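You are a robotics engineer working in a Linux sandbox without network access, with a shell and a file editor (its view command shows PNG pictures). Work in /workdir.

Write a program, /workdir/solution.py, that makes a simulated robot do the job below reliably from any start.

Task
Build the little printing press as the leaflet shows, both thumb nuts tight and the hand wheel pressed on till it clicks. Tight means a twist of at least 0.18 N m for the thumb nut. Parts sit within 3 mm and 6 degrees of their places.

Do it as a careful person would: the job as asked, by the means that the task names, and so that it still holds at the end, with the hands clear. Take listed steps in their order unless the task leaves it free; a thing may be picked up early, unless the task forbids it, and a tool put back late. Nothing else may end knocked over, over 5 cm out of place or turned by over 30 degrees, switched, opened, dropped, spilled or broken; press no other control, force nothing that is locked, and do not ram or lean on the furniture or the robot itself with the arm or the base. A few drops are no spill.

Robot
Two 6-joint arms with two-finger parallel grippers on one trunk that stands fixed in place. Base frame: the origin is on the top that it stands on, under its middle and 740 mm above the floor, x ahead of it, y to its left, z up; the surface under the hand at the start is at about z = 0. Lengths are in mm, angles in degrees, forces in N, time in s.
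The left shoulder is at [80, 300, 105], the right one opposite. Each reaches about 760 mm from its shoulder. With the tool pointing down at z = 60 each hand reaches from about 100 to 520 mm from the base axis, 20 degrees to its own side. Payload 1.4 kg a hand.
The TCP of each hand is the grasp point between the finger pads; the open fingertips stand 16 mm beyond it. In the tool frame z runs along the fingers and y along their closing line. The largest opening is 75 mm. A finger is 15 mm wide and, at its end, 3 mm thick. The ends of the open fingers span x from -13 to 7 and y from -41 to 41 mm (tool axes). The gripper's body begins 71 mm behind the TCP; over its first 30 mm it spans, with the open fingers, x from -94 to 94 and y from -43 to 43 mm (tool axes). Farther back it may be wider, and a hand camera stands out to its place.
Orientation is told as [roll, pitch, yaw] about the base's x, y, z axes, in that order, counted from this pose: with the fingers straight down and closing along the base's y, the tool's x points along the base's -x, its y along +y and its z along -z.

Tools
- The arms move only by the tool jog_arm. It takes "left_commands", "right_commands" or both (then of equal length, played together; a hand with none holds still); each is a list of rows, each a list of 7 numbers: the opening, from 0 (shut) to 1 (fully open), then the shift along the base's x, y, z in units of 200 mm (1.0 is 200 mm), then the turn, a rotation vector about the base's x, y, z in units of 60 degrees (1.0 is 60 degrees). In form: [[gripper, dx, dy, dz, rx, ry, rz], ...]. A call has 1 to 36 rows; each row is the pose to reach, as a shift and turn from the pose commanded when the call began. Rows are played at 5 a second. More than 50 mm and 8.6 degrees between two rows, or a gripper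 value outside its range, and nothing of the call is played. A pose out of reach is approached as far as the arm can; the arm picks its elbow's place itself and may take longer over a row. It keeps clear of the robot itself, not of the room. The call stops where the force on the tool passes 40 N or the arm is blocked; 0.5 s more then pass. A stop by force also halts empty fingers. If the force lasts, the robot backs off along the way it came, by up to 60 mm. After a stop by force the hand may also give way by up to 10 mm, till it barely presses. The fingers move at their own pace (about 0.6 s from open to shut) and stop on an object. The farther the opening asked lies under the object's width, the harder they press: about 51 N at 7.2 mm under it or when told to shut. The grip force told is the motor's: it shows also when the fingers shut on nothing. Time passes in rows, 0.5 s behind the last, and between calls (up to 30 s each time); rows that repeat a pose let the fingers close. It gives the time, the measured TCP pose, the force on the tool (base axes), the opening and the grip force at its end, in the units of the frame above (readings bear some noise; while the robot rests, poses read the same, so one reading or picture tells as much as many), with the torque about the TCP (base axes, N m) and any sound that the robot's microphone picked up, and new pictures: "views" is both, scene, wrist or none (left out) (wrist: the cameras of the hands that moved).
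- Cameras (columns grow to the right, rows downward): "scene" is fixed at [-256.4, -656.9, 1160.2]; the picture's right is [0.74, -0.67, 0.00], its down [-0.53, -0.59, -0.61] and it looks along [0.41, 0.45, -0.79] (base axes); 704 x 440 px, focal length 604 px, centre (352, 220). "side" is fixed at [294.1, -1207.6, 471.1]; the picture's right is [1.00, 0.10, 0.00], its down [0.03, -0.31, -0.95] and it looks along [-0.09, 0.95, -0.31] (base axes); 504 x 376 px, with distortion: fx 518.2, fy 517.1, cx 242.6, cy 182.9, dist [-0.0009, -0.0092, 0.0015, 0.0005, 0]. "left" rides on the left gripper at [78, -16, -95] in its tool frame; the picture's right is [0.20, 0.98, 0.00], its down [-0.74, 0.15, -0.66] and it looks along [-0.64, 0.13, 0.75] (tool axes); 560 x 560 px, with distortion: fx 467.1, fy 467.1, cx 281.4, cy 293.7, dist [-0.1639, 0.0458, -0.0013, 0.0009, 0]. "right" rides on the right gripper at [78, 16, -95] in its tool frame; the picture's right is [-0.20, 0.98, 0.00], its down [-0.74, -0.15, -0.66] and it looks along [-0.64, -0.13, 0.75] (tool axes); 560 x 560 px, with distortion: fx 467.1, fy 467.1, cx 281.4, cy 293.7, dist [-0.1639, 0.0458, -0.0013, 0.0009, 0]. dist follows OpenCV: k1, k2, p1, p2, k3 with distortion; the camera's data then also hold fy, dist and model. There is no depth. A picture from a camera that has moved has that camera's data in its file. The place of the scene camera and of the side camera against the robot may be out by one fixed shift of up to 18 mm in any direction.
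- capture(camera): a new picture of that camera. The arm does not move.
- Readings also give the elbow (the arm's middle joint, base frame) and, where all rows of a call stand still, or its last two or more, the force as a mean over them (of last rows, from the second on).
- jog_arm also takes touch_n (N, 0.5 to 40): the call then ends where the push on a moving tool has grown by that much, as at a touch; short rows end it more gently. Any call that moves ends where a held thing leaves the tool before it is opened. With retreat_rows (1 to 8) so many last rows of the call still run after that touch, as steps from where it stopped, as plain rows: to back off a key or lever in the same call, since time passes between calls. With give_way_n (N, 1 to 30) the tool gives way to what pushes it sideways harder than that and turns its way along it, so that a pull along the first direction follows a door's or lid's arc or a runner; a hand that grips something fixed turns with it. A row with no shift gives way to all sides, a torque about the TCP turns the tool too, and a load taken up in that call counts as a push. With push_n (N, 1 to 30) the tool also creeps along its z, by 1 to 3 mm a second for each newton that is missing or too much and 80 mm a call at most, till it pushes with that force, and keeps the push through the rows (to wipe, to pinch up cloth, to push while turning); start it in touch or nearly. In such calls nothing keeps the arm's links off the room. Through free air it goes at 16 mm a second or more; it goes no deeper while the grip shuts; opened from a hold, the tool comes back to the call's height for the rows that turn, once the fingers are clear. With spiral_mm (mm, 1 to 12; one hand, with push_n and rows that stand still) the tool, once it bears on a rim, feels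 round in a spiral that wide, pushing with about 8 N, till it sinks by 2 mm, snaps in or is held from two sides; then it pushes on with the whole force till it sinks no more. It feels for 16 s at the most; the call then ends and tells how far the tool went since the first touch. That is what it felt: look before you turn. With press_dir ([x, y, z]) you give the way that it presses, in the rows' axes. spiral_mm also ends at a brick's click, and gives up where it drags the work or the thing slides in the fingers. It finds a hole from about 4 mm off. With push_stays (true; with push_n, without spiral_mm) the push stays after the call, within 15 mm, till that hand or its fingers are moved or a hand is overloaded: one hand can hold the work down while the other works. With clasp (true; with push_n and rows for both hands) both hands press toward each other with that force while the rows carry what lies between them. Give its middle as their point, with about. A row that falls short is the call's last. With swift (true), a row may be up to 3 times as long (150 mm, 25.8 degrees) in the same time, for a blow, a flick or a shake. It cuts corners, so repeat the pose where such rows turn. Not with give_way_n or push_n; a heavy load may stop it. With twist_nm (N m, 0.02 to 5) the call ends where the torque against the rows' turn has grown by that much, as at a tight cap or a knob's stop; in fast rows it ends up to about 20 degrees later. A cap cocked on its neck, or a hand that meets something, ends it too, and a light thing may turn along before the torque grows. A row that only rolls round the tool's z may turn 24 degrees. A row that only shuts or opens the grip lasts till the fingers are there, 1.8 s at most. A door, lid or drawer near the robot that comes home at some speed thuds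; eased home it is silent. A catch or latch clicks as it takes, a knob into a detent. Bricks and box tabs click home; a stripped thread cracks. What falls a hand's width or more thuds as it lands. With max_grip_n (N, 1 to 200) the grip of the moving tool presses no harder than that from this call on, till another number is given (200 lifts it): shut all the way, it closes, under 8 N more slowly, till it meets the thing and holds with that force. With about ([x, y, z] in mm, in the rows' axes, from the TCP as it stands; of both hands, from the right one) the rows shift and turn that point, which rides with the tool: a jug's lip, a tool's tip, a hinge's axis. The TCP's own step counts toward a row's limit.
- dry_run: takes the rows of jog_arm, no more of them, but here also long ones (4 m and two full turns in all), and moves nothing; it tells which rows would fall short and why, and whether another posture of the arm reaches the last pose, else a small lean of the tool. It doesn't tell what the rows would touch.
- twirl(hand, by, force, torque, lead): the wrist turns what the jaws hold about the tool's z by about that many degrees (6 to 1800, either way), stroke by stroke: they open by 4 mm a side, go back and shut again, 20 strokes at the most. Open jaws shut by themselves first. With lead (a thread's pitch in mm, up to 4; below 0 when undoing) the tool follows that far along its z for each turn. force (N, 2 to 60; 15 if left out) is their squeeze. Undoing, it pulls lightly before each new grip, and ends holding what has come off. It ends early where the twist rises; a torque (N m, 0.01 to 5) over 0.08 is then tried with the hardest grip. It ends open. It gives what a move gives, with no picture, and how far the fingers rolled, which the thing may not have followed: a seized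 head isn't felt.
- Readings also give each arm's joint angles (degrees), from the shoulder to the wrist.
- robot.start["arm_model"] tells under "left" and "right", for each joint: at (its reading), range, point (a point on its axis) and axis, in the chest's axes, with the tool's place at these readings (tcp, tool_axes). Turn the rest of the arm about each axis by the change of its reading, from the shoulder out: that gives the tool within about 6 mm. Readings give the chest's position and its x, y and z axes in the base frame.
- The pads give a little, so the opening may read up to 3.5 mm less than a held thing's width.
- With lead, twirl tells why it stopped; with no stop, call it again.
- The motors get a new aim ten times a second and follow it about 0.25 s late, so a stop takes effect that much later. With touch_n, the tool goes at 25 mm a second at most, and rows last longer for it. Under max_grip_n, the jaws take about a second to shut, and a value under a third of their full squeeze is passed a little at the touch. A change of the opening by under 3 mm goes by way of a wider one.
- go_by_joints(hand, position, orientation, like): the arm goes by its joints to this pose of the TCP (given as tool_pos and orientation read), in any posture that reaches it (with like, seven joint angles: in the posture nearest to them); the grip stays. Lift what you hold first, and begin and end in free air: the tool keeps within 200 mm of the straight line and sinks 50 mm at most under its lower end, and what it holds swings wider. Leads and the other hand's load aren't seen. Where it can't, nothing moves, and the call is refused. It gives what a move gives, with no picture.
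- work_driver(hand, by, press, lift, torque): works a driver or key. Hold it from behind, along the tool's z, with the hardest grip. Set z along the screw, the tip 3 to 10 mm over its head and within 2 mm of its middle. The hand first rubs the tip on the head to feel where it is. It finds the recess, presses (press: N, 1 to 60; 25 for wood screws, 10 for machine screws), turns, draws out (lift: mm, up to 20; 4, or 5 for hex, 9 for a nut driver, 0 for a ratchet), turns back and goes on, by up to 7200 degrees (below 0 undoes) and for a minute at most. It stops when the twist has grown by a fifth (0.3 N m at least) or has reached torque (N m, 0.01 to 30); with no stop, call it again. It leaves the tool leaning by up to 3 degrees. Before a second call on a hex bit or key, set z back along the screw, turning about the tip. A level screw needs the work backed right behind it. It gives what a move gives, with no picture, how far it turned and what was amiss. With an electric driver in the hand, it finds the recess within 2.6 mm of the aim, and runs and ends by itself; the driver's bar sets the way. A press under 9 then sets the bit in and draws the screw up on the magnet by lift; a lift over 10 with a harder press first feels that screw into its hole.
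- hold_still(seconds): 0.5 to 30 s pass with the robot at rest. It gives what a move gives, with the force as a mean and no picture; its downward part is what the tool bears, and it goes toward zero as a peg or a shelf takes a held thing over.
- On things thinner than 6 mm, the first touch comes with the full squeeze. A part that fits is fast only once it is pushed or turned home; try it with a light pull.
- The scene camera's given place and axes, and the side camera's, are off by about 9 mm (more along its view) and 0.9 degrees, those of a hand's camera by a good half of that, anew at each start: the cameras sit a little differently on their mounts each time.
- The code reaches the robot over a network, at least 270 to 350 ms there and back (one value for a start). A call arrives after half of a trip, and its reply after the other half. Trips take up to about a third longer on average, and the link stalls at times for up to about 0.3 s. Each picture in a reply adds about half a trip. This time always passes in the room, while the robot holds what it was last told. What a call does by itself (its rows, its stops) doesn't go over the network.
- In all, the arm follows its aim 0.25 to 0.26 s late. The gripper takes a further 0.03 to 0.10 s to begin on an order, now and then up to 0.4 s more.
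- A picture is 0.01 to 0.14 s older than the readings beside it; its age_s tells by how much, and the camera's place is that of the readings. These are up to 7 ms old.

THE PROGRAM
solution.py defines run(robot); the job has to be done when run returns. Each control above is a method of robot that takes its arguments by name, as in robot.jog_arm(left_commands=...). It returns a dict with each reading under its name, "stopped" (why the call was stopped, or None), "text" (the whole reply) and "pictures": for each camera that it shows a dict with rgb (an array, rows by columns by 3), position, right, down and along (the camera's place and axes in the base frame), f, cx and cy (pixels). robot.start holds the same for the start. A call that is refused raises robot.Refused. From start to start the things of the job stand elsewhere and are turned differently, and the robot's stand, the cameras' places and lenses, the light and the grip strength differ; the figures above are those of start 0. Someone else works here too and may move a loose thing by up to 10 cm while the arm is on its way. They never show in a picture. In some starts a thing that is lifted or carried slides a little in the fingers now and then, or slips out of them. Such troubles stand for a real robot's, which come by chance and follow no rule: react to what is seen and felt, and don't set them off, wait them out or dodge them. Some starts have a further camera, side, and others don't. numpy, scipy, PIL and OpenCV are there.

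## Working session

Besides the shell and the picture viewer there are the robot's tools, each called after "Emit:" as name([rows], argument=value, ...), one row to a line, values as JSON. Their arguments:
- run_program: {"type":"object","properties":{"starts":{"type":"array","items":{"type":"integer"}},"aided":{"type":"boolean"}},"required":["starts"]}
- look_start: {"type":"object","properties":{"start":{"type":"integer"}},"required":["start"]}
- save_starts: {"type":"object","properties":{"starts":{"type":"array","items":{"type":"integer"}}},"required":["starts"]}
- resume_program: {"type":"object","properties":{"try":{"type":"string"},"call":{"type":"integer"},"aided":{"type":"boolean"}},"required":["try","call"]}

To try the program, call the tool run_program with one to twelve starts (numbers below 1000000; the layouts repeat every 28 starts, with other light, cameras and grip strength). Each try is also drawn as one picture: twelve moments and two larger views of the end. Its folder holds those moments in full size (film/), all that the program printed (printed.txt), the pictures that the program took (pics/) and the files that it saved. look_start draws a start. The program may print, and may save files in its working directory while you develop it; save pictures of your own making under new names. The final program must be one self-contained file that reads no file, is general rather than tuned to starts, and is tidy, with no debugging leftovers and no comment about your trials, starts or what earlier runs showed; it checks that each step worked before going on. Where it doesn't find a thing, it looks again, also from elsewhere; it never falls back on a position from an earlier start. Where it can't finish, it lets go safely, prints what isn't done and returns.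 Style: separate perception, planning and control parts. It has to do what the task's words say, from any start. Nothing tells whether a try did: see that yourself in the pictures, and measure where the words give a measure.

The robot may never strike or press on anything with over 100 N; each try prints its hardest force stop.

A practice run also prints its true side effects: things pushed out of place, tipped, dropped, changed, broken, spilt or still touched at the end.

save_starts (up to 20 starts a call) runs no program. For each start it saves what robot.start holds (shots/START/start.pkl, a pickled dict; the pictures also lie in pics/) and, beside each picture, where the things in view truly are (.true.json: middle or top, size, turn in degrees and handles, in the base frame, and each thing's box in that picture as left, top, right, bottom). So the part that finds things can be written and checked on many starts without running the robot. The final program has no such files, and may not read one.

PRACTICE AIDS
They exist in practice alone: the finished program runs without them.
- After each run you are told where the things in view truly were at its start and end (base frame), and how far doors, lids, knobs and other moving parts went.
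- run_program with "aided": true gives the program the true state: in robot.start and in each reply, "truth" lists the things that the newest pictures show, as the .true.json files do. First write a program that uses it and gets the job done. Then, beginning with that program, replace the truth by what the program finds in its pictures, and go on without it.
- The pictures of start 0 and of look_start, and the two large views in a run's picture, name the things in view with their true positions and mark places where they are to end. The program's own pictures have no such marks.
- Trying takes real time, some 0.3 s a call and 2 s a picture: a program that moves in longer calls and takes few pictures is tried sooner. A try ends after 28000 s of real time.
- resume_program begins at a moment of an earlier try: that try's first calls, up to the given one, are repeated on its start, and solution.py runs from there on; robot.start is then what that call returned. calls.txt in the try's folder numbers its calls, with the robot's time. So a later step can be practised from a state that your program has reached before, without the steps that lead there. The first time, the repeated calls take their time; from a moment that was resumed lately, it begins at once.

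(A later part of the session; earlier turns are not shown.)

```bash
cd /workdir; for s in 199 212; do echo == $s; cut -c1-260 runs/036_start$s/dev.txt | tail -60; done
```

```text
== 199
[157 101/723s]  p50 spot [133.6 344.6  16. ] 0 [('brass bearing', np.float64(0.75)), ('thumb nut', np.float64(0.0))]
[163 104/738s]  p52 examine brass bearing 2 0.68 594 [-0.3 -0.8  0.4 -1.3  0.6  0.5]
[163 118/783s]  p52 plan None
[167 123/807s]  p54 examine steel roller 2 0.59 384 [ 0.   0.2 -0.1 -0.3 -1.4 -0.1]
[167 127/820s]  p54 plan ['l tcp[246. 302.  32.] lean5 w32 q[-17. -18. 142.  55.  -3.  72.] g[  1.   0. -10.]', 'l tcp[284. 291.  32.] lean0 w32 q[ -8.   3. 124.  57.  -1.  21.] g[  1.   0. -10.]']
[170 128/828s]  p55 pregrasp 0.74 212 [-0.2 -0.1  0.3  0.2 -0.   0. ]
[175 128/832s]  p55 closed 31.3 32 [ 0.1 -0.2 -0.2 -0.  -0.1 -0.2]
[178 129/840s]  p56 in hand 0.6 168 [-0.5 -0.1 -0.1 -0.1 -1.6  0.2] 31.3
[178 129/841s]  p56 plan ['l tcp[239. 421.  32.] lean2 w32 q[ 20.  -9. 135.  58.  -2.  79.] g[  1.   0. -10.]']
[180 130/847s]  p57 in hand 0.62 167 [ 0.4 -0.2 -1.6  0.6  3.  -0.4] 31.3
[191 137/883s]  p59 examine brass bearing 2 0.59 573 [ 0.  -0.2  0.5  0.5 -0.2 -0.1]
[191 150/923s]  p59 plan None
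[191 150/923s]   !! the hands find no way to move the brass bearing
[191 150/923s] PRINT Setback with the brass bearing: the hands find no way to move the brass bearing.
[195 151/939s]  p61 examine frame 2 0.69 1629 [-0.2 -0.1 -0.4 -0.1 -0.  -0.1]
[198 153/951s]   !! the left arm stopped: left hand out of reach, approached as far as the arm can
[200 155/963s]  p63 examine brass bearing 2 0.7 723 [ 0.1  0.8 -1.   0.2 -0.3 -0.5]
[200 169/1005s]  p63 plan None
[204 169/1017s]  p65 examine steel roller 2 0.69 360 [-0.5 -1.3 -2.6 -1.2  2.6 -0.3]
[204 170/1017s]  p65 plan ['l tcp[239. 419.  30.] lean0 w32 q[ 20. -10. 136.  57.  -1.  80.] g[ 1.  0. -9.]', 'l tcp[284. 291.  31.] lean0 w32 q[ -8.   3. 124.  56.  -1.  21.] g[ 1.  0. -9.]']
[208 170/1025s]  p66 pregrasp 0.77 212 [-0.1 -0.   0.2 -0.6 -0.5 -0. ]
[214 170/1031s]  p66 closed 31.3 32 [ 0.1 -0.  -0.5 -0.   0.2  0.1]
[217 171/1037s]  p67 in hand 0.62 178 [-0.8 -0.2 -1.5 -0.6  2.2 -0.1] 31.3
[217 171/1038s]  p67 plan ['l tcp[223. 484.  29.] lean2 w32 q[ 47.   3. 124.  54.  -1.  16.] g[ 2.  0. -7.]']
[219 172/1045s]  p68 in hand 0.6 166 [-0.3  0.1  0.6 -0.3 -1.1  0.2] 31.3
[230 174/1063s]  p70 examine brass bearing 2 0.71 592 [-0.1 -0.4  0.5 -0.3  0.3 -0.1]
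[230 185/1079s]  p70 plan None
[230 185/1079s]   !! the hands find no way to move the brass bearing
[230 185/1079s] PRINT Setback with the brass bearing: the hands find no way to move the brass bearing.
[234 187/1090s]  p72 examine frame 2 0.73 1505 [ 0.1 -0.1 -0.5 -0.1 -0.  -0. ]
[238 189/1103s]  p74 examine brass bearing 2 0.69 600 [-0.1 -0.  -0.  -0.1  0.2  0.1]
[238 203/1132s]  p74 plan None
[242 204/1145s]  p76 examine steel roller 2 0.78 384 [-0.3 -0.6 -0.7  0.1  0.3  0. ]
[242 204/1146s]  p76 plan ['l tcp[222. 484.  31.] lean7 w32 q[ 48.  -2. 128.  50.   1.  17.] g[-2.  0.  9.]', 'l tcp[223. 484.  31.] lean8 w32 q[ 48.  -2. 128.  50.   1.  17.] g[-2.  0.  9.]']
[245 205/1151s]  p77 pregrasp 0.74 210 [-0.3  0.1  0.1  0.1 -0.1  0. ]
[249 205/1155s]  p77 closed 31.3 32 [-0.4  0.2 -0.7  0.1 -0.2  0. ]
[252 205/1162s]  p78 in hand 0.66 175 [-0.4 -0.1 -0.4 -0.   0.2  0.3] 31.3
[252 205/1162s]  p78 plan ['l tcp[222. 484.  30.] lean8 w32 q[ 48.  -2. 129.  49.   1.  17.] g[-3.  0.  8.]']
[254 206/1166s]  p79 in hand 0.66 175 [ 0.   0.  -0.1 -0.   0.  -0. ] 31.3
[265 209/1187s]  p81 examine brass bearing 2 0.69 581 [ 0.  -0.   0.   0.  -0.1 -0. ]
[265 224/1209s]  p81 plan None
[265 224/1209s]   !! the hands find no way to move the brass bearing
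[265 224/1209s] PRINT Setback with the brass bearing: the hands find no way to move the brass bearing.
[269 225/1222s]  p83 examine frame 2 0.69 1628 [ 0.  -0.  -0.5 -0.1  0.   0. ]
[273 228/1233s]  p85 examine brass bearing 2 0.7 578 [ 0.   0.   0.1  0.2 -0.1 -0.1]
[273 243/1270s]  p85 plan None
[277 244/1283s]  p87 examine steel roller 2 0.79 383 [ 0.3  0.  -0.6 -0.1  0.5  0.1]
[277 244/1284s]  p87 plan ['l tcp[224. 484.  30.] lean7 w32 q[ 48.  -2. 128.  50.   1.  17.] g[-2.  0.  9.]', 'l tcp[223. 484.  31.] lean8 w32 q[ 48.  -2. 128.  50.   1.  17.] g[-2.  0.  9.]']
[280 245/1289s]  p88 pregrasp 0.73 211 [-0.3 -0.   0.1  0.1 -0.1 -0. ]
[284 245/1294s]  p88 closed 31.0 32 [-0.2 -0.1 -0.4  0.1  0.2 -0.3]
[287 246/1300s]  p89 in hand 0.66 164 [ 0.4 -0.  -0.2 -0.  -0.1 -0.1] 31.0
[287 246/1300s]  p89 plan ['l tcp[223. 484.  30.] lean7 w32 q[ 48.  -2. 128.  50.   1.  17.] g[-2.  0.  8.]']
[289 247/1306s]  p90 in hand 0.65 164 [ 0.  -0.  -0.1  0.1  0.   0. ] 31.0
[300 250/1329s]  p92 examine brass bearing 2 0.68 569 [-0.  -0.  -0.2 -0.2  0.1  0.1]
[300 264/1357s]  p92 plan None
[300 264/1357s]   !! the hands find no way to move the brass bearing
[300 264/1357s] PRINT Setback with the brass bearing: the hands find no way to move the brass bearing.
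[300 264/1357s]   !! the brass bearing could not be built in
[300 264/1357s] PRINT Stopped, as the brass bearing could not be built in. Not done: brass bearing, steel roller, bed, felt pad, black roller, white bearing, white bearing, bridge, thumb nut, thumb nut, hand wheel.
[302 264/1367s] END brass:loose white:loose brass[0.4,0.7,0.5]/0/0 white:loose steel:loose black:loose bed:loose felt :loose bridg:loose thumb:loose thumb:loose hand :loose
== 212
[63 161/735s]  p0 spot [ 40.  219.5  16. ] 0 [('black roller', np.float64(0.39))]
[63 164/741s]  p0 spot [248.   -0.5  16. ] 0 [('black roller', np.float64(0.71))]
[63 170/758s]  p0 spot [242.  405.5  16. ] 0 [('steel roller', np.float64(0.68))]
[63 175/777s]  p0 spot [412.  263.5  16. ] 0 [('white bearing', np.float64(0.79))]
[63 177/781s]  p0 spot [200.   31.5  16. ] 0 [('white bearing', np.float64(0.75))]
[120 202/961s]  p53 spot [276.  247.5  16. ] 0 [('brass bearing', np.float64(0.27)), ('thumb nut', np.float64(0.61))]
[126 210/1008s]  p55 examine frame 2 0.71 1653 [-0.3 -0.1  0.1 -0.1 -0.   0.3]
[126 210/1008s]  p55 name plate 2.436657
[126 210/1008s] STOCK frame[-0.1 -1.7 -0.   0.3] bridg[ 2.8 -0.   0.3  0.1] felt [-1.5 -0.6  0.8  1.2] hand [ 3.  -1.  -0.   0.3] thumb[ 0.5 -0.2 -0.   3.2] brass[-1.5 -1.6 -1.1  1.5] brass[-2.2 -1.4 -0.5  1.1] bed[-3.3 -0.2 -0.2  6.4] black[ 2.1 -1.2 -0.4  0.
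[126 210/1008s] CK stock call 126
[126 210/1008s] BEGIN brass0
[130 213/1019s]  p57 examine brass bearing 2 0.65 663 [ 0.5 -0.6 -0.9 -0.8 -0.8 -0.1]
[130 214/1019s]  p57 plan ['l tcp[187. 371.  24.] lean15 w19 q[ 26. -24. 146.  52.  -9. -49.] g[-0.  3. 19.]', 'l tcp[220. 196.  49.] lean15 w19 q[-30. -14. 134.  58.  16.  59.] g[-0.  3. 19.]']
[133 214/1025s]  p58 pregrasp 0.74 346 [-0.7  1.   0.7 -0.1  0.6  0.3]
[141 214/1035s]  p58 closed 18.1 19 [ 0.2 -0.1 -0.2 -0.1  0.  -0.1]
[143 214/1040s]  p59 in hand 0.69 231 [ 1.1  0.5 -2.1 -0.1 -0.3  0.2] 18.1
[143 214/1040s]  p59 plan ['l tcp[219. 194.  48.] lean15 w19 q[-31. -14. 134.  58.  16.  58.] g[-0.  1. 18.]']
[146 215/1056s]  p60 in hand 0.8 233 [-0.1 -0.1  0.1  0.3 -0.1  0. ] 18.1
[146 215/1056s]  p60 frame 0.79 553 [ 0.3  0.1 -0.1  0.  -0.  -0. ]
[150 215/1063s]  p61 in hand 0.78 231 [ 0.   0.1  0.  -0.1  0.1 -0.1] 18.1
[150 215/1063s]  p61 frame 0.81 499 [ 0.2  0.2  0.   0.  -0.  -0. ]
[156 216/1078s]  p61 tap [0. 0. 0.] 1.3 -5.0 [-0.  -0.1  0. ]
[157 216/1084s]  p61 release 23.01 [-0.3  0.1  0. ]
[165 219/1102s]  p63 examine brass bearing 2 0.81 374 [  0.4   0.1  -0.2  -0.3   0.1 179.7]
[165 219/1102s]  p63 sits [-0.4 -0.1 -0.2] 0.38
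[165 219/1102s] DONE brass0 [-0.  -0.4  0.4] rss 423
[165 219/1103s] CK brass0 call 165
[165 219/1103s] BEGIN brass1
[169 226/1128s]  p65 examine brass bearing 2 0.59 553 [ 0.2  1.5 -1.5 -1.  -0.5 -0.3]
[169 227/1129s]  p65 plan None
[173 232/1149s]  p67 examine steel roller 2 0.42 383 [-0.6  0.5 -4.2 -4.6 -7.4  0.6]
[175 237/1164s]  p68 examine steel roller 3 0.6 592 [-0.1  0.6 -0.   0.1  2.5  0.1]
[175 241/1172s]  p68 plan ['l tcp[246. 399.  32.] lean6 w32 q[ 36.  -3. 130.  53.   5. -55.] g[  1.   0. -10.]', 'l tcp[314. 336.  32.] lean0 w32 q[ -1.  10. 116.  59.   2.  58.] g[  1.   0. -10.]']
[178 242/1179s]  p69 pregrasp 0.66 212 [-0.  -0.1  0.   0.6  0.1 -0.2]
[183 242/1183s]  p69 closed 31.4 32 [-0.3 -0.  -0.2 -0.2  0.2  0.3]
[186 242/1189s]  p70 in hand 0.66 165 [-0.2  0.4 -0.9  0.   0.9  0.1] 31.4
[186 243/1190s]  p70 plan ['l tcp[314. 336.  31.] lean1 w32 q[ -0.   9. 117.  58.   3.  58.] g[ 2. -0. -9.]']
[189 244/1200s]  p71 in hand 0.54 165 [ 0.   0.1  0.5  0.1 -1.   0.1] 31.4
[200 247/1222s]  p73 examine brass bearing 2 0.67 557 [-0.2 -1.4  1.7  0.9 -0.4  0.1]
[200 248/1224s]  p73 plan None
[200 248/1224s]   !! the hands find no way to move the brass bearing
[200 248/1224s] PRINT Setback with the brass bearing: the hands find no way to move the brass bearing.
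[204 249/1233s]  p75 examine frame 2 0.71 1600 [ 0.1  0.  -0.3  0.  -0.1  0.1]
[208 253/1250s]  p77 examine brass bearing 2 0.72 640 [-0.1 -0.1 -0.  -0.3  0.4  0.2]
[208 254/1254s]  p77 plan None
[208 254/1254s]   !! the hands find no way to move the brass bearing
[208 254/1254s] PRINT Setback with the brass bearing: the hands find no way to move the brass bearing.
[212 255/1265s]  p79 examine frame 2 0.71 1573 [-0.  -0.  -0.2  0.  -0.  -0. ]
[216 258/1279s]  p81 examine brass bearing 2 0.74 642 [-0.   0.   0.2 -0.  -0.  -0. ]
[216 259/1280s]  p81 plan None
[216 259/1280s]   !! the hands find no way to move the brass bearing
[216 259/1280s] PRINT Setback with the brass bearing: the hands find no way to move the brass bearing.
[220 261/1292s]  p83 examine frame 2 0.71 1584 [ 0.1  0.1 -0.3  0.  -0.1  0. ]
[224 264/1306s]  p85 examine brass bearing 2 0.72 654 [-0.  -0.  -0.1  0.1  0.1  0. ]
[224 266/1310s]  p85 plan None
[224 266/1310s]   !! the hands find no way to move the brass bearing
[224 266/1310s] PRINT Setback with the brass bearing: the hands find no way to move the brass bearing.
[224 266/1310s]   !! the brass bearing could not be built in
[224 266/1310s] PRINT Stopped, as the brass bearing could not be built in. Not done: brass bearing, steel roller, bed, felt pad, black roller, white bearing, white bearing, bridge, thumb nut, thumb nut, hand wheel.
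[226 266/1316s] END brass[-0.0,-0.4,0.5]/0/0 white:loose brass:loose white:loose steel:loose black:loose bed:loose felt :loose bridg:loose thumb:loose thumb:loose hand :loose
```

```bash
cd /workdir; wc -l src/*.py; cat src/p90_builder.py
```

```text
   113 src/p00_geometry.py
    84 src/p10_kinematics.py
   112 src/p15_shapes.py
   240 src/p16_parts.py
   204 src/p20_camera.py
   164 src/p30_calibration.py
   118 src/p40_fitting.py
    94 src/p50_scene.py
   362 src/p55_finding.py
   256 src/p60_clearance.py
    61 src/p62_survey.py
   362 src/p65_grasps.py
    29 src/p67_strokes.py
   238 src/p70_arm.py
   183 src/p80_eyes.py
   432 src/p85_hands.py
   170 src/p90_builder.py
  3222 total
# =============================================================================
# CONTROL: the steps of the leaflet
# =============================================================================

ATTEMPTS = 8
MOST_NUDGES = 4
TOLERANCE = 3.0         # mm


class Builder(Hands):

    def free_seats(self, thing):
        filled = [(t.kind, t.seat) for t in self.scene.built() if t is not thing]
        return [SeatTable(thing.kind, seat, filled) for seat in thing.kind.seats
                if not any(kind is thing.kind and np.array_equal(seat, taken) for kind, taken in filled)]

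    def convey(self, thing, tables):
        """Takes a part, changing hands or grasps as needed, until it is held fit for a seat; with none, puts it aside."""
        next_arm, moved = None, [thing]
        for _ in range(12):
            if thing.seat is None and not any(arm.load for arm in self.arms):
                self.locate(thing, next_arm)
            transfer = Transfer(self.arms, self.scene, thing, tables, self.failures)
            chain = transfer.plan()
            note("plan", chain and [describe(h) for h in chain])
            if chain is None:
                hindering = [thing] if transfer.holder else [t for t in self.scene.neighbours(thing) if t not in moved]
                if not (tables and hindering):
                    break
                moved += hindering[:1]
                self.convey(hindering[0], [])
            elif not transfer.holder:
                with self.trying(chain[0]):
                    self.take(thing, chain[0], transfer.approach(chain[0])[0])
            elif chain[0].table:
                return chain[0]
            else:
                with self.trying(chain[0]):
                    self.leave(chain[0])
                if len(chain) == 1:
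                    return None
                next_arm = chain[1].arm
        raise Setback(f"the hands find no way to move the {thing.kind.name}")

    def empty_hands(self, but=None):
        self.note_losses()
        for arm in self.arms:
            if arm.load and arm.load.thing is not but:
                self.convey(arm.load.thing, [])

    def clear_around_press(self):
        """Puts aside the parts that the growing press would shut in."""
        for thing in self.scene.neighbours(self.scene.frame):
            later = copy(self.scene)
            later.fixtures = self.scene.fixtures + finished_press(self.scene)
            if thing.kind is not BED and not Transfer(self.arms, later, thing, []).taking():
                with suppress(Setback):
                    self.convey(thing, [])

    def sits(self, thing):
        """Looks whether a part is in its seat. One that is not to be seen there is sought elsewhere."""
        kind, fit = thing.kind, self.examine(thing, seated_pose)
        if fit is None:
            return True     # no camera can show it, so what was felt in fitting it has to do
        if fit.score < WELL_SEEN:
            self.scene.place(thing, self.seek(kind, thing.middle))
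            thing.seat = None
            return False
        self.scene.place(thing, fit.pose)
        offset, angle = self.scene.misfit(thing)
        note("sits", offset, angle)
        return bool((np.r_[np.abs(offset[:2]), offset[2], angle] < kind.leeway).all())

    def lies_true(self, thing, distance):
        offset, angle = self.scene.misfit(thing)
        return np.linalg.norm(offset[:2]) < distance and angle < 1.8 * distance

    def nudge(self, thing, move):
        """Grips a part where it is, makes a move with that arm and lets go; False if no hand can grip it."""
        transfer = Transfer(self.arms, self.scene, thing, [], self.failures)
        handling = transfer.taking()
        note("nudge", handling and describe(handling))
        if handling is None:
            return False
        opening = transfer.approach(handling)[0]
        with suppress(Setback), self.trying(handling):
            correction = self.grip(thing, handling, opening)
            try:
                move(handling.arm, correction @ self.scene.frame.pose)
            finally:
                self.let_go(handling.arm, opening)
        return True

    def stands_proud(self, thing):
        """Whether a part that slides down the frame has got into its guides but not to their end."""
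        if thing.seat is None or not thing.kind.guided or thing.kind in (NUT, WHEEL):
            return False
        offset, angle = self.scene.misfit(thing)
        return angle < 20 and thing.kind.leeway[2] < offset[2] < thing.kind.close_fit - thing.kind.sink

    def review(self, distance):
        """Slides the parts that lie loose in the press to within a distance of their places; returns those still amiss."""
        things = sorted((t for t in self.scene.built() if t.kind.slides), key=lambda t: t.seat[2, 3])
        for nudges_left in range(MOST_NUDGES, -1, -1):
            seen = [t for t in things if self.look_over(t, fitter=seated_pose)]
            note("review", *[x for t in seen for x in (t.kind.name, *self.scene.misfit(t))])
            astray = (t for t in seen if not self.lies_true(t, distance))
            if not (nudges_left and any(self.nudge(t, self.slide_home) for t in astray)):
                break
        return [t.kind for t in things if t not in seen or not self.lies_true(t, TOLERANCE)]

    def put_in(self, thing):
        handling = self.convey(thing, self.free_seats(thing))
        with self.trying(handling):
            Fitting(self, handling).carry_out()
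            if not (self.sits(thing) or self.stands_proud(thing) and self.nudge(thing, self.push_home) and self.sits(thing)):
                raise Setback(f"the {thing.kind.name} is not in its place")

    def attempt(self, thing):
        if thing.seat is None or not self.sits(thing):
            self.put_in(thing)
        if thing.kind.slides and not self.lies_true(thing, 0.5 * TOLERANCE) and thing.kind in self.review(0.5 * TOLERANCE):
            raise Setback(f"the {thing.kind.name} does not lie true")
        if thing.kind is NUT:
            self.tighten(thing)
            if not self.sits(thing) or self.scene.misfit(thing)[0][2] > TOLERANCE - 0.5:
                raise Setback("the thumb nut is not down on the bridge")
        if thing.kind is WHEEL and not any(arm.clicked for arm in self.arms):
            raise Setback("the hand wheel has not clicked")

    def build_in(self, thing):
        """One part's step of the leaflet, tried anew after each setback."""
        for count in range(ATTEMPTS):
            try:
                self.empty_hands(but=thing)
                if count:
                    self.locate(self.scene.frame, fitter=standing_pose)
                return self.attempt(thing)
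            except Setback as setback:
                print(f"Setback with the {thing.kind.name}: {setback}.")
        raise Setback(f"the {thing.kind.name} could not be built in")

    def build(self):
        """Goes through the leaflet's steps in their order, and ends with the hands empty and clear."""
        undone = STOCK[1:]
        try:
            self.take_stock()
            for kind in dict.fromkeys(undone):
                if kind is BED:
                    self.clear_around_press()
                if kind is BRIDGE:
                    self.review(0.6 * TOLERANCE)
                for thing in [t for t in self.scene.things if t.kind is kind]:
                    self.build_in(thing)
                    undone.remove(kind)
            undone = self.review(0.75 * TOLERANCE)
            if undone:
                raise Setback("not all parts lie in their places")
            print("The press is built.")
        except Setback as setback:
            print(f"Stopped, as {setback}. Not done: {', '.join(kind.name for kind in undone)}.")
        with suppress(Setback):
            self.empty_hands()
        for arm in self.arms:
            with suppress(Setback):
                self.park(arm)


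def run(robot):
    Builder(robot).build()
```

```bash
cd /workdir; cat src/p65_grasps.py; cat tmp/diag.py
```

```text
# =============================================================================
# PLANNING: grasps, and the way of a part from where it lies to its seat
# =============================================================================

FINGERTIP = np.array([-1.3, 0.0, 16.0])
LET_GO = 5.0            # how much the fingers open to let go
HOVER = 6.0             # distance before the close fit at which a part is lined up
APPROACH = 19.0         # height over that place at which the way to a seat begins
BACK_OFF = 40.0         # length of the straight way to a grasp
FIRST_STROKE = 40.0     # degrees that a nut is turned before it is first let go
TURNING_OPENING = 45.0
SPARE_DROP = 3.0
FALL = 6.0              # how far a part may fall where the fingertips reach below it
MOST_LEAN = 5.0         # degrees by which a part may lean where it enters the frame
RELAY_COST = 8.0
DROP_COST = 30.0
FAILURE_COST = 5.0
HEAD_START = 1.6        # by how much a handling that has been checked is preferred


@dataclass(eq=False)
class Grasp:
    """The tool's pose in a part's frame, and the width between the pads."""
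    tool: np.ndarray
    width: float
    cost: float
    cost_at_seat: float
    skew: bool


@lru_cache(maxsize=None)
def grasps_of(kind):
    """All different grasps of a kind of part."""
    part, grasps, seen = Obstacles([(kind.shape, np.eye(4))]), [], np.zeros((1, 4, 4))
    for grip in kind.grips:
        for lead, roll, pitch in itertools.product(grip.leads, (0, 180), np.arange(0, 360, 7.5)):
            tool = (pose(grip.point, swing(Y, grip.across)) @ turn(Z, roll) @ turn(Y, pitch)
                    @ shift(*(lead * Z - FINGERTIP)))
            if np.abs(seen - tool).max((1, 2)).min() > 0.02:
                seen = np.vstack([seen, kind.symmetries @ tool])
                if part.from_pieces(hand_pieces(tool, grip.width + LET_GO), 3) > 1.0:
                    cost = grip.cost + 0.1 * grip.leads.index(lead)
                    grasps.append(Grasp(tool, grip.width, cost, grip.cost_at_seat, grip.skew))
    return grasps


def awkwardness(tools):
    """A cost for a tool that leans, above all about its x."""
    return 2.5 * (1 + tools[..., 2, 2]) + 25 * tools[..., 2, 1] ** 2


def lowest_point(tools, opening):
    corners = np.vstack([apply(t, shape.corners) for shape, t in hand_pieces(np.eye(4), opening)])
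    return (tools[..., 2, :3] @ corners.T).min(-1) + tools[..., 2, 3]


class SeatTable:
    """How near to a seat each pose of the tool can bring a part. All poses are in the frame's axes."""

    def __init__(self, kind, seat, filled):
        self.kind, self.seat, self.known = kind, seat, {}
        self.obstacles = Obstacles([(FRAME.shape, np.eye(4)), (TABLE, np.eye(4))] + [(k.shape, t) for k, t in filled])

    def release(self, tool, width):
        """The least distance from the seat that the hand can reach, and its clearance up to there."""
        key = (tool.round(1).tobytes(), width)
            kind, least, self.known[key] = self.kind, 8.0, (np.inf, 0.0)
            highest = kind.drop + SPARE_DROP
            near = np.arange(highest, -0.1, -1.0 if highest < 25 else -3.0)
            for height in np.r_[np.arange(highest + 12, kind.entry + 2 * HOVER, 12), near]:
                pieces = hand_pieces(pose(height * kind.way_out) @ tool, width + LET_GO)
                least = self.obstacles.from_pieces(pieces, least)
                if least < 0.5 or (height < kind.drop and least < min(2.5, self.known[key][1] - 0.3)):
                    break
                if height <= highest:
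                    self.known[key] = (float(height), least)

    def widest(self, tool, width):
        """The opening with which to let go and draw back."""
        height = self.release(tool, width)[0]
        roomy = (w for w in (width + 9, width + 4) if self.release(tool, w)[0] <= height and self.release(tool, w)[1] > 2.5)
        return min(next(roomy, width) + LET_GO, MAX_OPENING)

    def cost(self, tool, width, held):
        """A part that is held already may be fitted with less to spare than one that is yet to be taken."""
        height, clearance = self.release(tool, width)
        if clearance < (0.5 if held else 1.5) or height > self.kind.drop + SPARE_DROP * held:
            return np.inf
        return 2 * height / self.kind.drop + 4 / max(clearance, 1.0)


@dataclass(eq=False)
class Handling:
    """An arm at a part, to take it or to leave it; at a seat, with that seat's table."""
    arm: "Arm"
    grasp: Grasp
    part: np.ndarray
    table: SeatTable = None

    @property
    def tool(self):
        return self.part @ self.grasp.tool


def finished_press(scene):
    return [(kind.shape, scene.frame.pose @ seat) for kind in dict.fromkeys(STOCK) for seat in kind.seats]


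def free_places(scene, thing, up, step=5.0):
    """Level poses at which a part can be set down with room around it: between the arms and before each."""
    kind, points = thing.kind, ground_points((110, -420), (520, 620), step)

    def distance_from(marked):
        return ndimage.distance_transform_edt(np.pad(~marked, 1))[1:-1, 1:-1] * step

    def ground_plan(pieces):
        marked = np.zeros(points.shape[:2], np.uint8)
        for shape, t in pieces:
            cells = (apply(t, shape.corners) - points[0, 0])[:, 1::-1] / step
            cv2.fillConvexPoly(marked, cv2.convexHull(cells.round().astype(np.int32)), 1)
        return marked > 0

    inside = scene.inside_board(points)
    room = distance_from(ground_plan(scene.obstacles([thing]) + scene.bounds + finished_press(scene)))
    edge = distance_from((np.abs(inside) < step) | (inside < (-120 if kind.round_about is not X else 0)))
    strips = ground_plan([(k.shape, t) for k, t in scene.rests]) | scene.on_wood(points)
    uneven = distance_from(strips) < 12
    merits = np.minimum(room, 55) - 20 * (inside < 0) - 25 * uneven
    merits[(room < 12) | (edge < 6) | (uneven & kind.small)] = -1000
    places = []
    for yaw in range(0, 360, 30):
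        footprint = np.zeros((45, 45), np.uint8)
        cells = apply(turn(Z, yaw) @ kind.standing(up), kind.shape.corners)[:, 1::-1] / step + 22
        cv2.fillConvexPoly(footprint, cv2.convexHull(cells.round().astype(np.int32)), 1)
        worst = cv2.erode(merits.astype(np.float32), footprint)
        for centre in ((270, 0), (270, 250), (270, -250)):
            merit = worst - 0.15 * np.linalg.norm(points[..., :2] - centre, axis=-1)
            for _ in range(2):
                spot = points[np.unravel_index(np.argmax(merit), merit.shape)]
                if merit.max() > -500:
                    places.append(shift(*spot[:2], scene.ground(spot)) @ turn(Z, yaw))
                merit[np.linalg.norm(points - spot, axis=-1) < 70] = -1000
    return np.unique(np.reshape(places, (-1, 4, 4)), axis=0)


class Transfer:
    """Finds the cheapest chain of takings and leavings that brings a part to one of its seats.

    A station is a resting pose of the part: 0 where it lies, 1 the seats, the others places
    where it can be set down to be taken anew. A hold is a grasp in one of the arms.
    With no seats given, the chain ends at one of those other places.
    """

    SOURCE, GOAL = 0, 1

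    def __init__(self, arms, scene, thing, tables, failures=()):
        self.arms, self.scene, self.thing, self.kind, self.failures = arms, scene, thing, thing.kind, failures
        self.holder = next((arm for arm in arms if arm.load and arm.load.thing is thing), None)
        self.grasps = list(grasps_of(self.kind))
        if self.holder:
            self.grasps.append(replace(self.holder.load.grasp, tool=inverse(self.holder.load.pose)))
        self.tools = np.array([g.tool for g in self.grasps])
        touched = [thing] + scene.beneath(thing)
        self.rooms = {arm: Room(arm, scene, touched, arm.other.parking) for arm in arms}
        self.others = Obstacles(scene.obstacles(touched))
        self.rows = {key: [] for key in ("station", "hold", "part", "take", "leave")}
        self.seats, self.tables, self.checked, self.stations = tables, {}, set(), 2
        if not self.holder:
            self.add_source(thing.pose)
        for table in tables:
            self.add_seat(table)

    def add(self, stations, grasps, parts, take, leave, moves):
        """Adds, for each arm, the rows that it reaches after the first move and, leaning a little, after the others."""
        tools = parts @ self.tools[grasps]
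        first = len(self.rows["hold"])
        for k, arm in enumerate(self.arms):
            reach = [reach_cost(arm, move @ tools, MOST_LEAN * (move is not moves[0])) for move in moves]
            cost = awkwardness(tools) + np.max(reach, 0)
            keep = np.isfinite(cost)
            new = dict(station=stations, hold=grasps + k * len(self.grasps), part=parts,
                       take=cost + take + np.array([g.cost for g in self.grasps])[grasps], leave=cost + leave)
            for key, values in new.items():
                old = self.rows[key]
                self.rows[key] = np.concatenate([old, values[keep]]) if len(old) else values[keep]
        return range(first, len(self.rows["hold"]))

    def pairs(self, parts, steepest):
        """The grasps and part poses with the fingers pointing down enough and closing nearly level."""
        tools = parts[:, None] @ self.tools
        p, g = np.nonzero((tools[..., 2, 2] < -np.cos(np.radians(steepest))) & (np.abs(tools[..., 2, 1]) < 0.5))
        return p, g, tools[p, g]

    def add_source(self, t, cost=0.0):
        parts = t @ self.kind.symmetries
        p, g, tools = self.pairs(parts, 60)
        keep = lowest_point(tools, 30) > self.scene.floor_at(self.thing) + self.kind.skim
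        self.add(np.full(keep.sum(), self.SOURCE), g[keep], parts[p[keep]], cost, np.inf, [shift(), shift(z=15)])

    def add_tipped(self):
        """Grasps that meet a small part at a slant, so that the closing fingers have to tip it straight."""
        if self.kind.small and not self.holder and self.thing.seat is None:
            for axis, angle in itertools.product((X, Y, Z), (-22, -11, 11, 22)):
                tip = pose(self.kind.middle) @ turn(axis, angle) @ pose(-self.kind.middle)
                self.add_source(self.thing.pose @ tip, 12 + abs(angle) / 3)

    def add_seat(self, table):
        out = self.scene.frame.pose[:3, :3] @ self.kind.way_out
        parts = self.scene.frame.pose @ table.seat @ self.kind.symmetries
        p, g, _ = self.pairs(parts, 95)
        p, g = (index[[not self.grasps[k].skew for k in g]] for index in (p, g))
        moves = [pose(out * self.kind.drop), pose(out * (self.kind.entry + HOVER))]
        if self.kind is NUT:
            moves += [moves[1] @ clockwise(parts[0], FIRST_STROKE * share) for share in (0.5, 1)]
        costs = np.array([self.grasps[k].cost_at_seat for k in g])
        for row in self.add(np.full(len(p), self.GOAL), g, parts[p], np.inf, costs, moves):
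            self.tables[row] = table

    def add_relays(self):
        """Stations between the arms and before each of them, in each of the part's resting poses."""
        kind = self.kind
        upright = (self.thing.pose @ kind.symmetries)[:, 2, :3] @ kind.ups[0]
        turning = upright.max() < 0.8
        tilts = [np.eye(4)] + [turn(axis, 14 * s) for axis in (X, Y) for s in BOTH if turning or self.holder]
        for up in kind.ups if turning else kind.ups[:1]:
            places = free_places(self.scene, self.thing, up)
            stations = self.stations + np.arange(len(places))
            self.stations += len(places)
            for k, tilt in enumerate(tilts):
                resting = tilt @ kind.standing(up)
                parts = shift(z=-apply(resting, kind.shape.corners)[:, 2].min()) @ resting @ kind.symmetries
                p, g, tools = self.pairs(parts, 45)
                spare, own = lowest_point(tools, 30) - kind.skim, g >= len(grasps_of(kind))
                keep = (np.abs(tools[:, 2, 1]) < 0.12 + 0.2 * own) & (spare > -FALL * (own | (not kind.small)))
                keep &= own | turning | (k == 0)
                if keep.any() and len(places):
                    p, g, spare = p[keep], g[keep], np.tile(spare[keep], len(places))
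                    placed = shifted((places[:, None] @ parts[p]).reshape(-1, 4, 4), np.outer(np.maximum(-spare, 0), Z))
                    self.add(np.repeat(stations, len(p)), np.tile(g, len(places)), placed,
                             np.where(spare > 0.3, 0.0, np.inf) + (np.inf if k else 0.0),
                             2.0 * bool(k) + 0.3 * np.maximum(-spare, 0), [shift(z=8)])

    def add_drops(self):
        """A station for a held part that is only to be got rid of: just above the ground, however it comes to lie."""
        if self.holder and not self.seats:
            turned = np.array([pose(rotation=r) @ self.holder.load.pose for r in tool_orientations()[:600:7]])
            lowest = np.minimum([apply(t, self.kind.shape.corners)[:, 2].min() for t in turned],
                                lowest_point(turned @ self.tools[-1], MAX_OPENING) - 1)
            turned = shifted(turned, -np.c_[[apply(t, self.kind.middle)[:2] for t in turned], lowest])
            places = np.unique(free_places(self.scene, self.thing, self.kind.ups[0])[:, :3, 3], axis=0)
            parts = np.reshape([shifted(turned, place) for place in places], (-1, 4, 4))
            self.add(np.full(len(parts), self.stations), np.full(len(parts), len(self.grasps) - 1), parts, np.inf,
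                     DROP_COST, [shift(z=8)])
            self.stations += 1

    def handling(self, row):
        arm, grasp = divmod(self.rows["hold"][row], len(self.grasps))
        return Handling(self.arms[arm], self.grasps[grasp], self.rows["part"][row], self.tables.get(row))

    def approach(self, handling):
        """The opening with which to come to a lying part, and the clearance from other things."""
        part, best = Obstacles([(self.kind.shape, handling.part)]), (MAX_OPENING, -FAR)
        for spare in (18, 12, 7):
            opening, least = min(handling.grasp.width + spare, MAX_OPENING), spare / 2
            for back in (0, 12, 25, BACK_OFF):
                pieces = hand_pieces(handling.tool @ shift(z=-back), opening)
                least = min(self.others.from_pieces(pieces, least), part.from_pieces(pieces, least) + 2)
            best = max(best, (opening, least), key=lambda option: option[1])
            if least > 4:
                break
        return best

    def failed(self, handling):
        """How often a handling like this one has failed."""
        return sum(distance < 8 and angle < 10 for distance, angle in (gap(handling.tool, t) for t in self.failures))

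    def extra_cost(self, row):
        """What a close look at the clearances adds to a row's cost."""
        h = self.handling(row)
        table = h.table
        if table:
            local = inverse(self.scene.frame.pose) @ h.tool
            cost = table.cost(local, h.grasp.width, h.grasp not in grasps_of(self.kind))
            out = self.scene.frame.pose[:3, :3] @ self.kind.way_out
            if not np.isfinite(cost):
                return cost
            ways = (table.release(local, h.grasp.width)[0] * out, (self.kind.entry + HOVER) * out + APPROACH * Z)
            tools, opening = [shifted(h.tool, way) for way in ways], h.grasp.width + LET_GO
        else:
            opening, clearance = self.approach(h)
            if clearance < 1.5:
                return np.inf
            cost, tools = 6 / clearance, [shifted(h.tool, 2.5 * Z), h.tool @ shift(z=-BACK_OFF)]
        room = self.rooms[h.arm]
        near, far = (room.clearance(within_reach(h.arm, tool), opening, limit=12) for tool in tools)
        return cost + FAILURE_COST * self.failed(h) + 24 / far - 2 if near > 0.5 and far > 3 else np.inf

    def chain(self):
        """The rows of the cheapest chain by the costs as they stand."""
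        r, holds = self.rows, len(self.arms) * len(self.grasps)
        if not len(r["hold"]):
            return None
        own = np.arange(holds) % len(self.grasps) >= len(grasps_of(self.kind))
        take = np.where(own[r["hold"]], np.inf, r["take"])
        lying, ends = np.full(self.stations, np.inf), np.arange(self.stations) >= self.GOAL
        ends[2:] = not self.seats
        for _ in range(5 if self.stations > 2 else 1):
            onward = np.where(ends, 0.0, lying + RELAY_COST)
            leaving, held = r["leave"] + onward[r["station"]], np.full(holds, np.inf)
            np.minimum.at(held, r["hold"], leaving)
            taking = take + held[r["hold"]]
            np.minimum.at(lying, r["station"], taking)
        rows, station = [], self.SOURCE
        while not ends[station]:
            if self.holder and not rows:
                hold = (self.arms.index(self.holder) + 1) * len(self.grasps) - 1
                if not np.isfinite(held[hold]):
                    return None
            elif np.isfinite(lying[station]) and len(rows) < 12:
                rows.append(int(np.argmin(np.where(r["station"] == station, taking, np.inf))))
                hold = r["hold"][rows[-1]]
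            else:
                return None
            rows.append(int(np.argmin(np.where(r["hold"] == hold, leaving, np.inf))))
            station = r["station"][rows[-1]]
        return rows

    def check(self, row):
        self.checked.add(row)
        extra = self.extra_cost(row)
        for key in ("take", "leave"):
            self.rows[key][row] += extra - HEAD_START
        return np.isfinite(extra)

    def search(self, patience):
        """Checks the rows of the cheapest chain, those at its ends first, until a chain stands."""
        for _ in range(patience):
            rows = self.chain()
            if rows is None or self.checked.issuperset(rows):
                return rows
            all(row in self.checked or self.check(row) for row in rows[-1:] + rows[:-1])
        return None

    def taking(self):
        """The best way to take the part where it lies, whatever may follow, or None."""
        while np.isfinite(self.rows["take"]).any():
            row = int(np.argmin(self.rows["take"]))
            if row in self.checked:
                return self.handling(row)
            self.check(row)
        return None

    def plan(self):
        """Takings and leavings in turn (a held part's begin with a leaving), or None."""
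        rows = self.search(2000)
        for widen in (self.add_relays, self.add_tipped, self.add_drops):
            if rows is None or self.rows["leave"][rows[::-2]].sum() + self.rows["take"][rows[-2::-2]].sum() > RELAY_COST + 2:
                widen()
                rows = self.search(1500) or rows
        return rows and [self.handling(row) for row in rows]
from dev import *
from builtins import print
from collections import Counter
import noway
lib.note=lambda *a:None
def ck(run,start,name): return undump(folder(run,start)+'/ck_%s.pkl'%name)[0]
def why(tr,row):
    h=tr.handling(row); room=tr.rooms[h.arm]; arm=h.arm
    opening,c=tr.approach(h)
    if c<1.5: return 'approach %.0f'%c
    return ' '.join(noway.parts_of(room,within_reach(arm,t),opening,None) for t in (shifted(h.tool,2.5*Z),h.tool@shift(z=-BACK_OFF)))
def takes(b,th,n=8):
    tr=Transfer(b.arms,b.scene,th,[]); res=[(tr.handling(r).arm.hand[0],why(tr,r),rel(tr.handling(r))) for r in range(len(tr.rows['hold']))]
    import re
    print(th.kind.name,th.middle,'rows',len(res),Counter((r[0],re.sub(r'[-\d]','',r[1])) for r in res))
    val=lambda r:-99 if 'app' in r[1] else min(int(x[1:]) for x in r[1].split())
    for r in sorted(res,key=lambda r:-val(r))[:n]: print('   ',r[1],r[2])
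```

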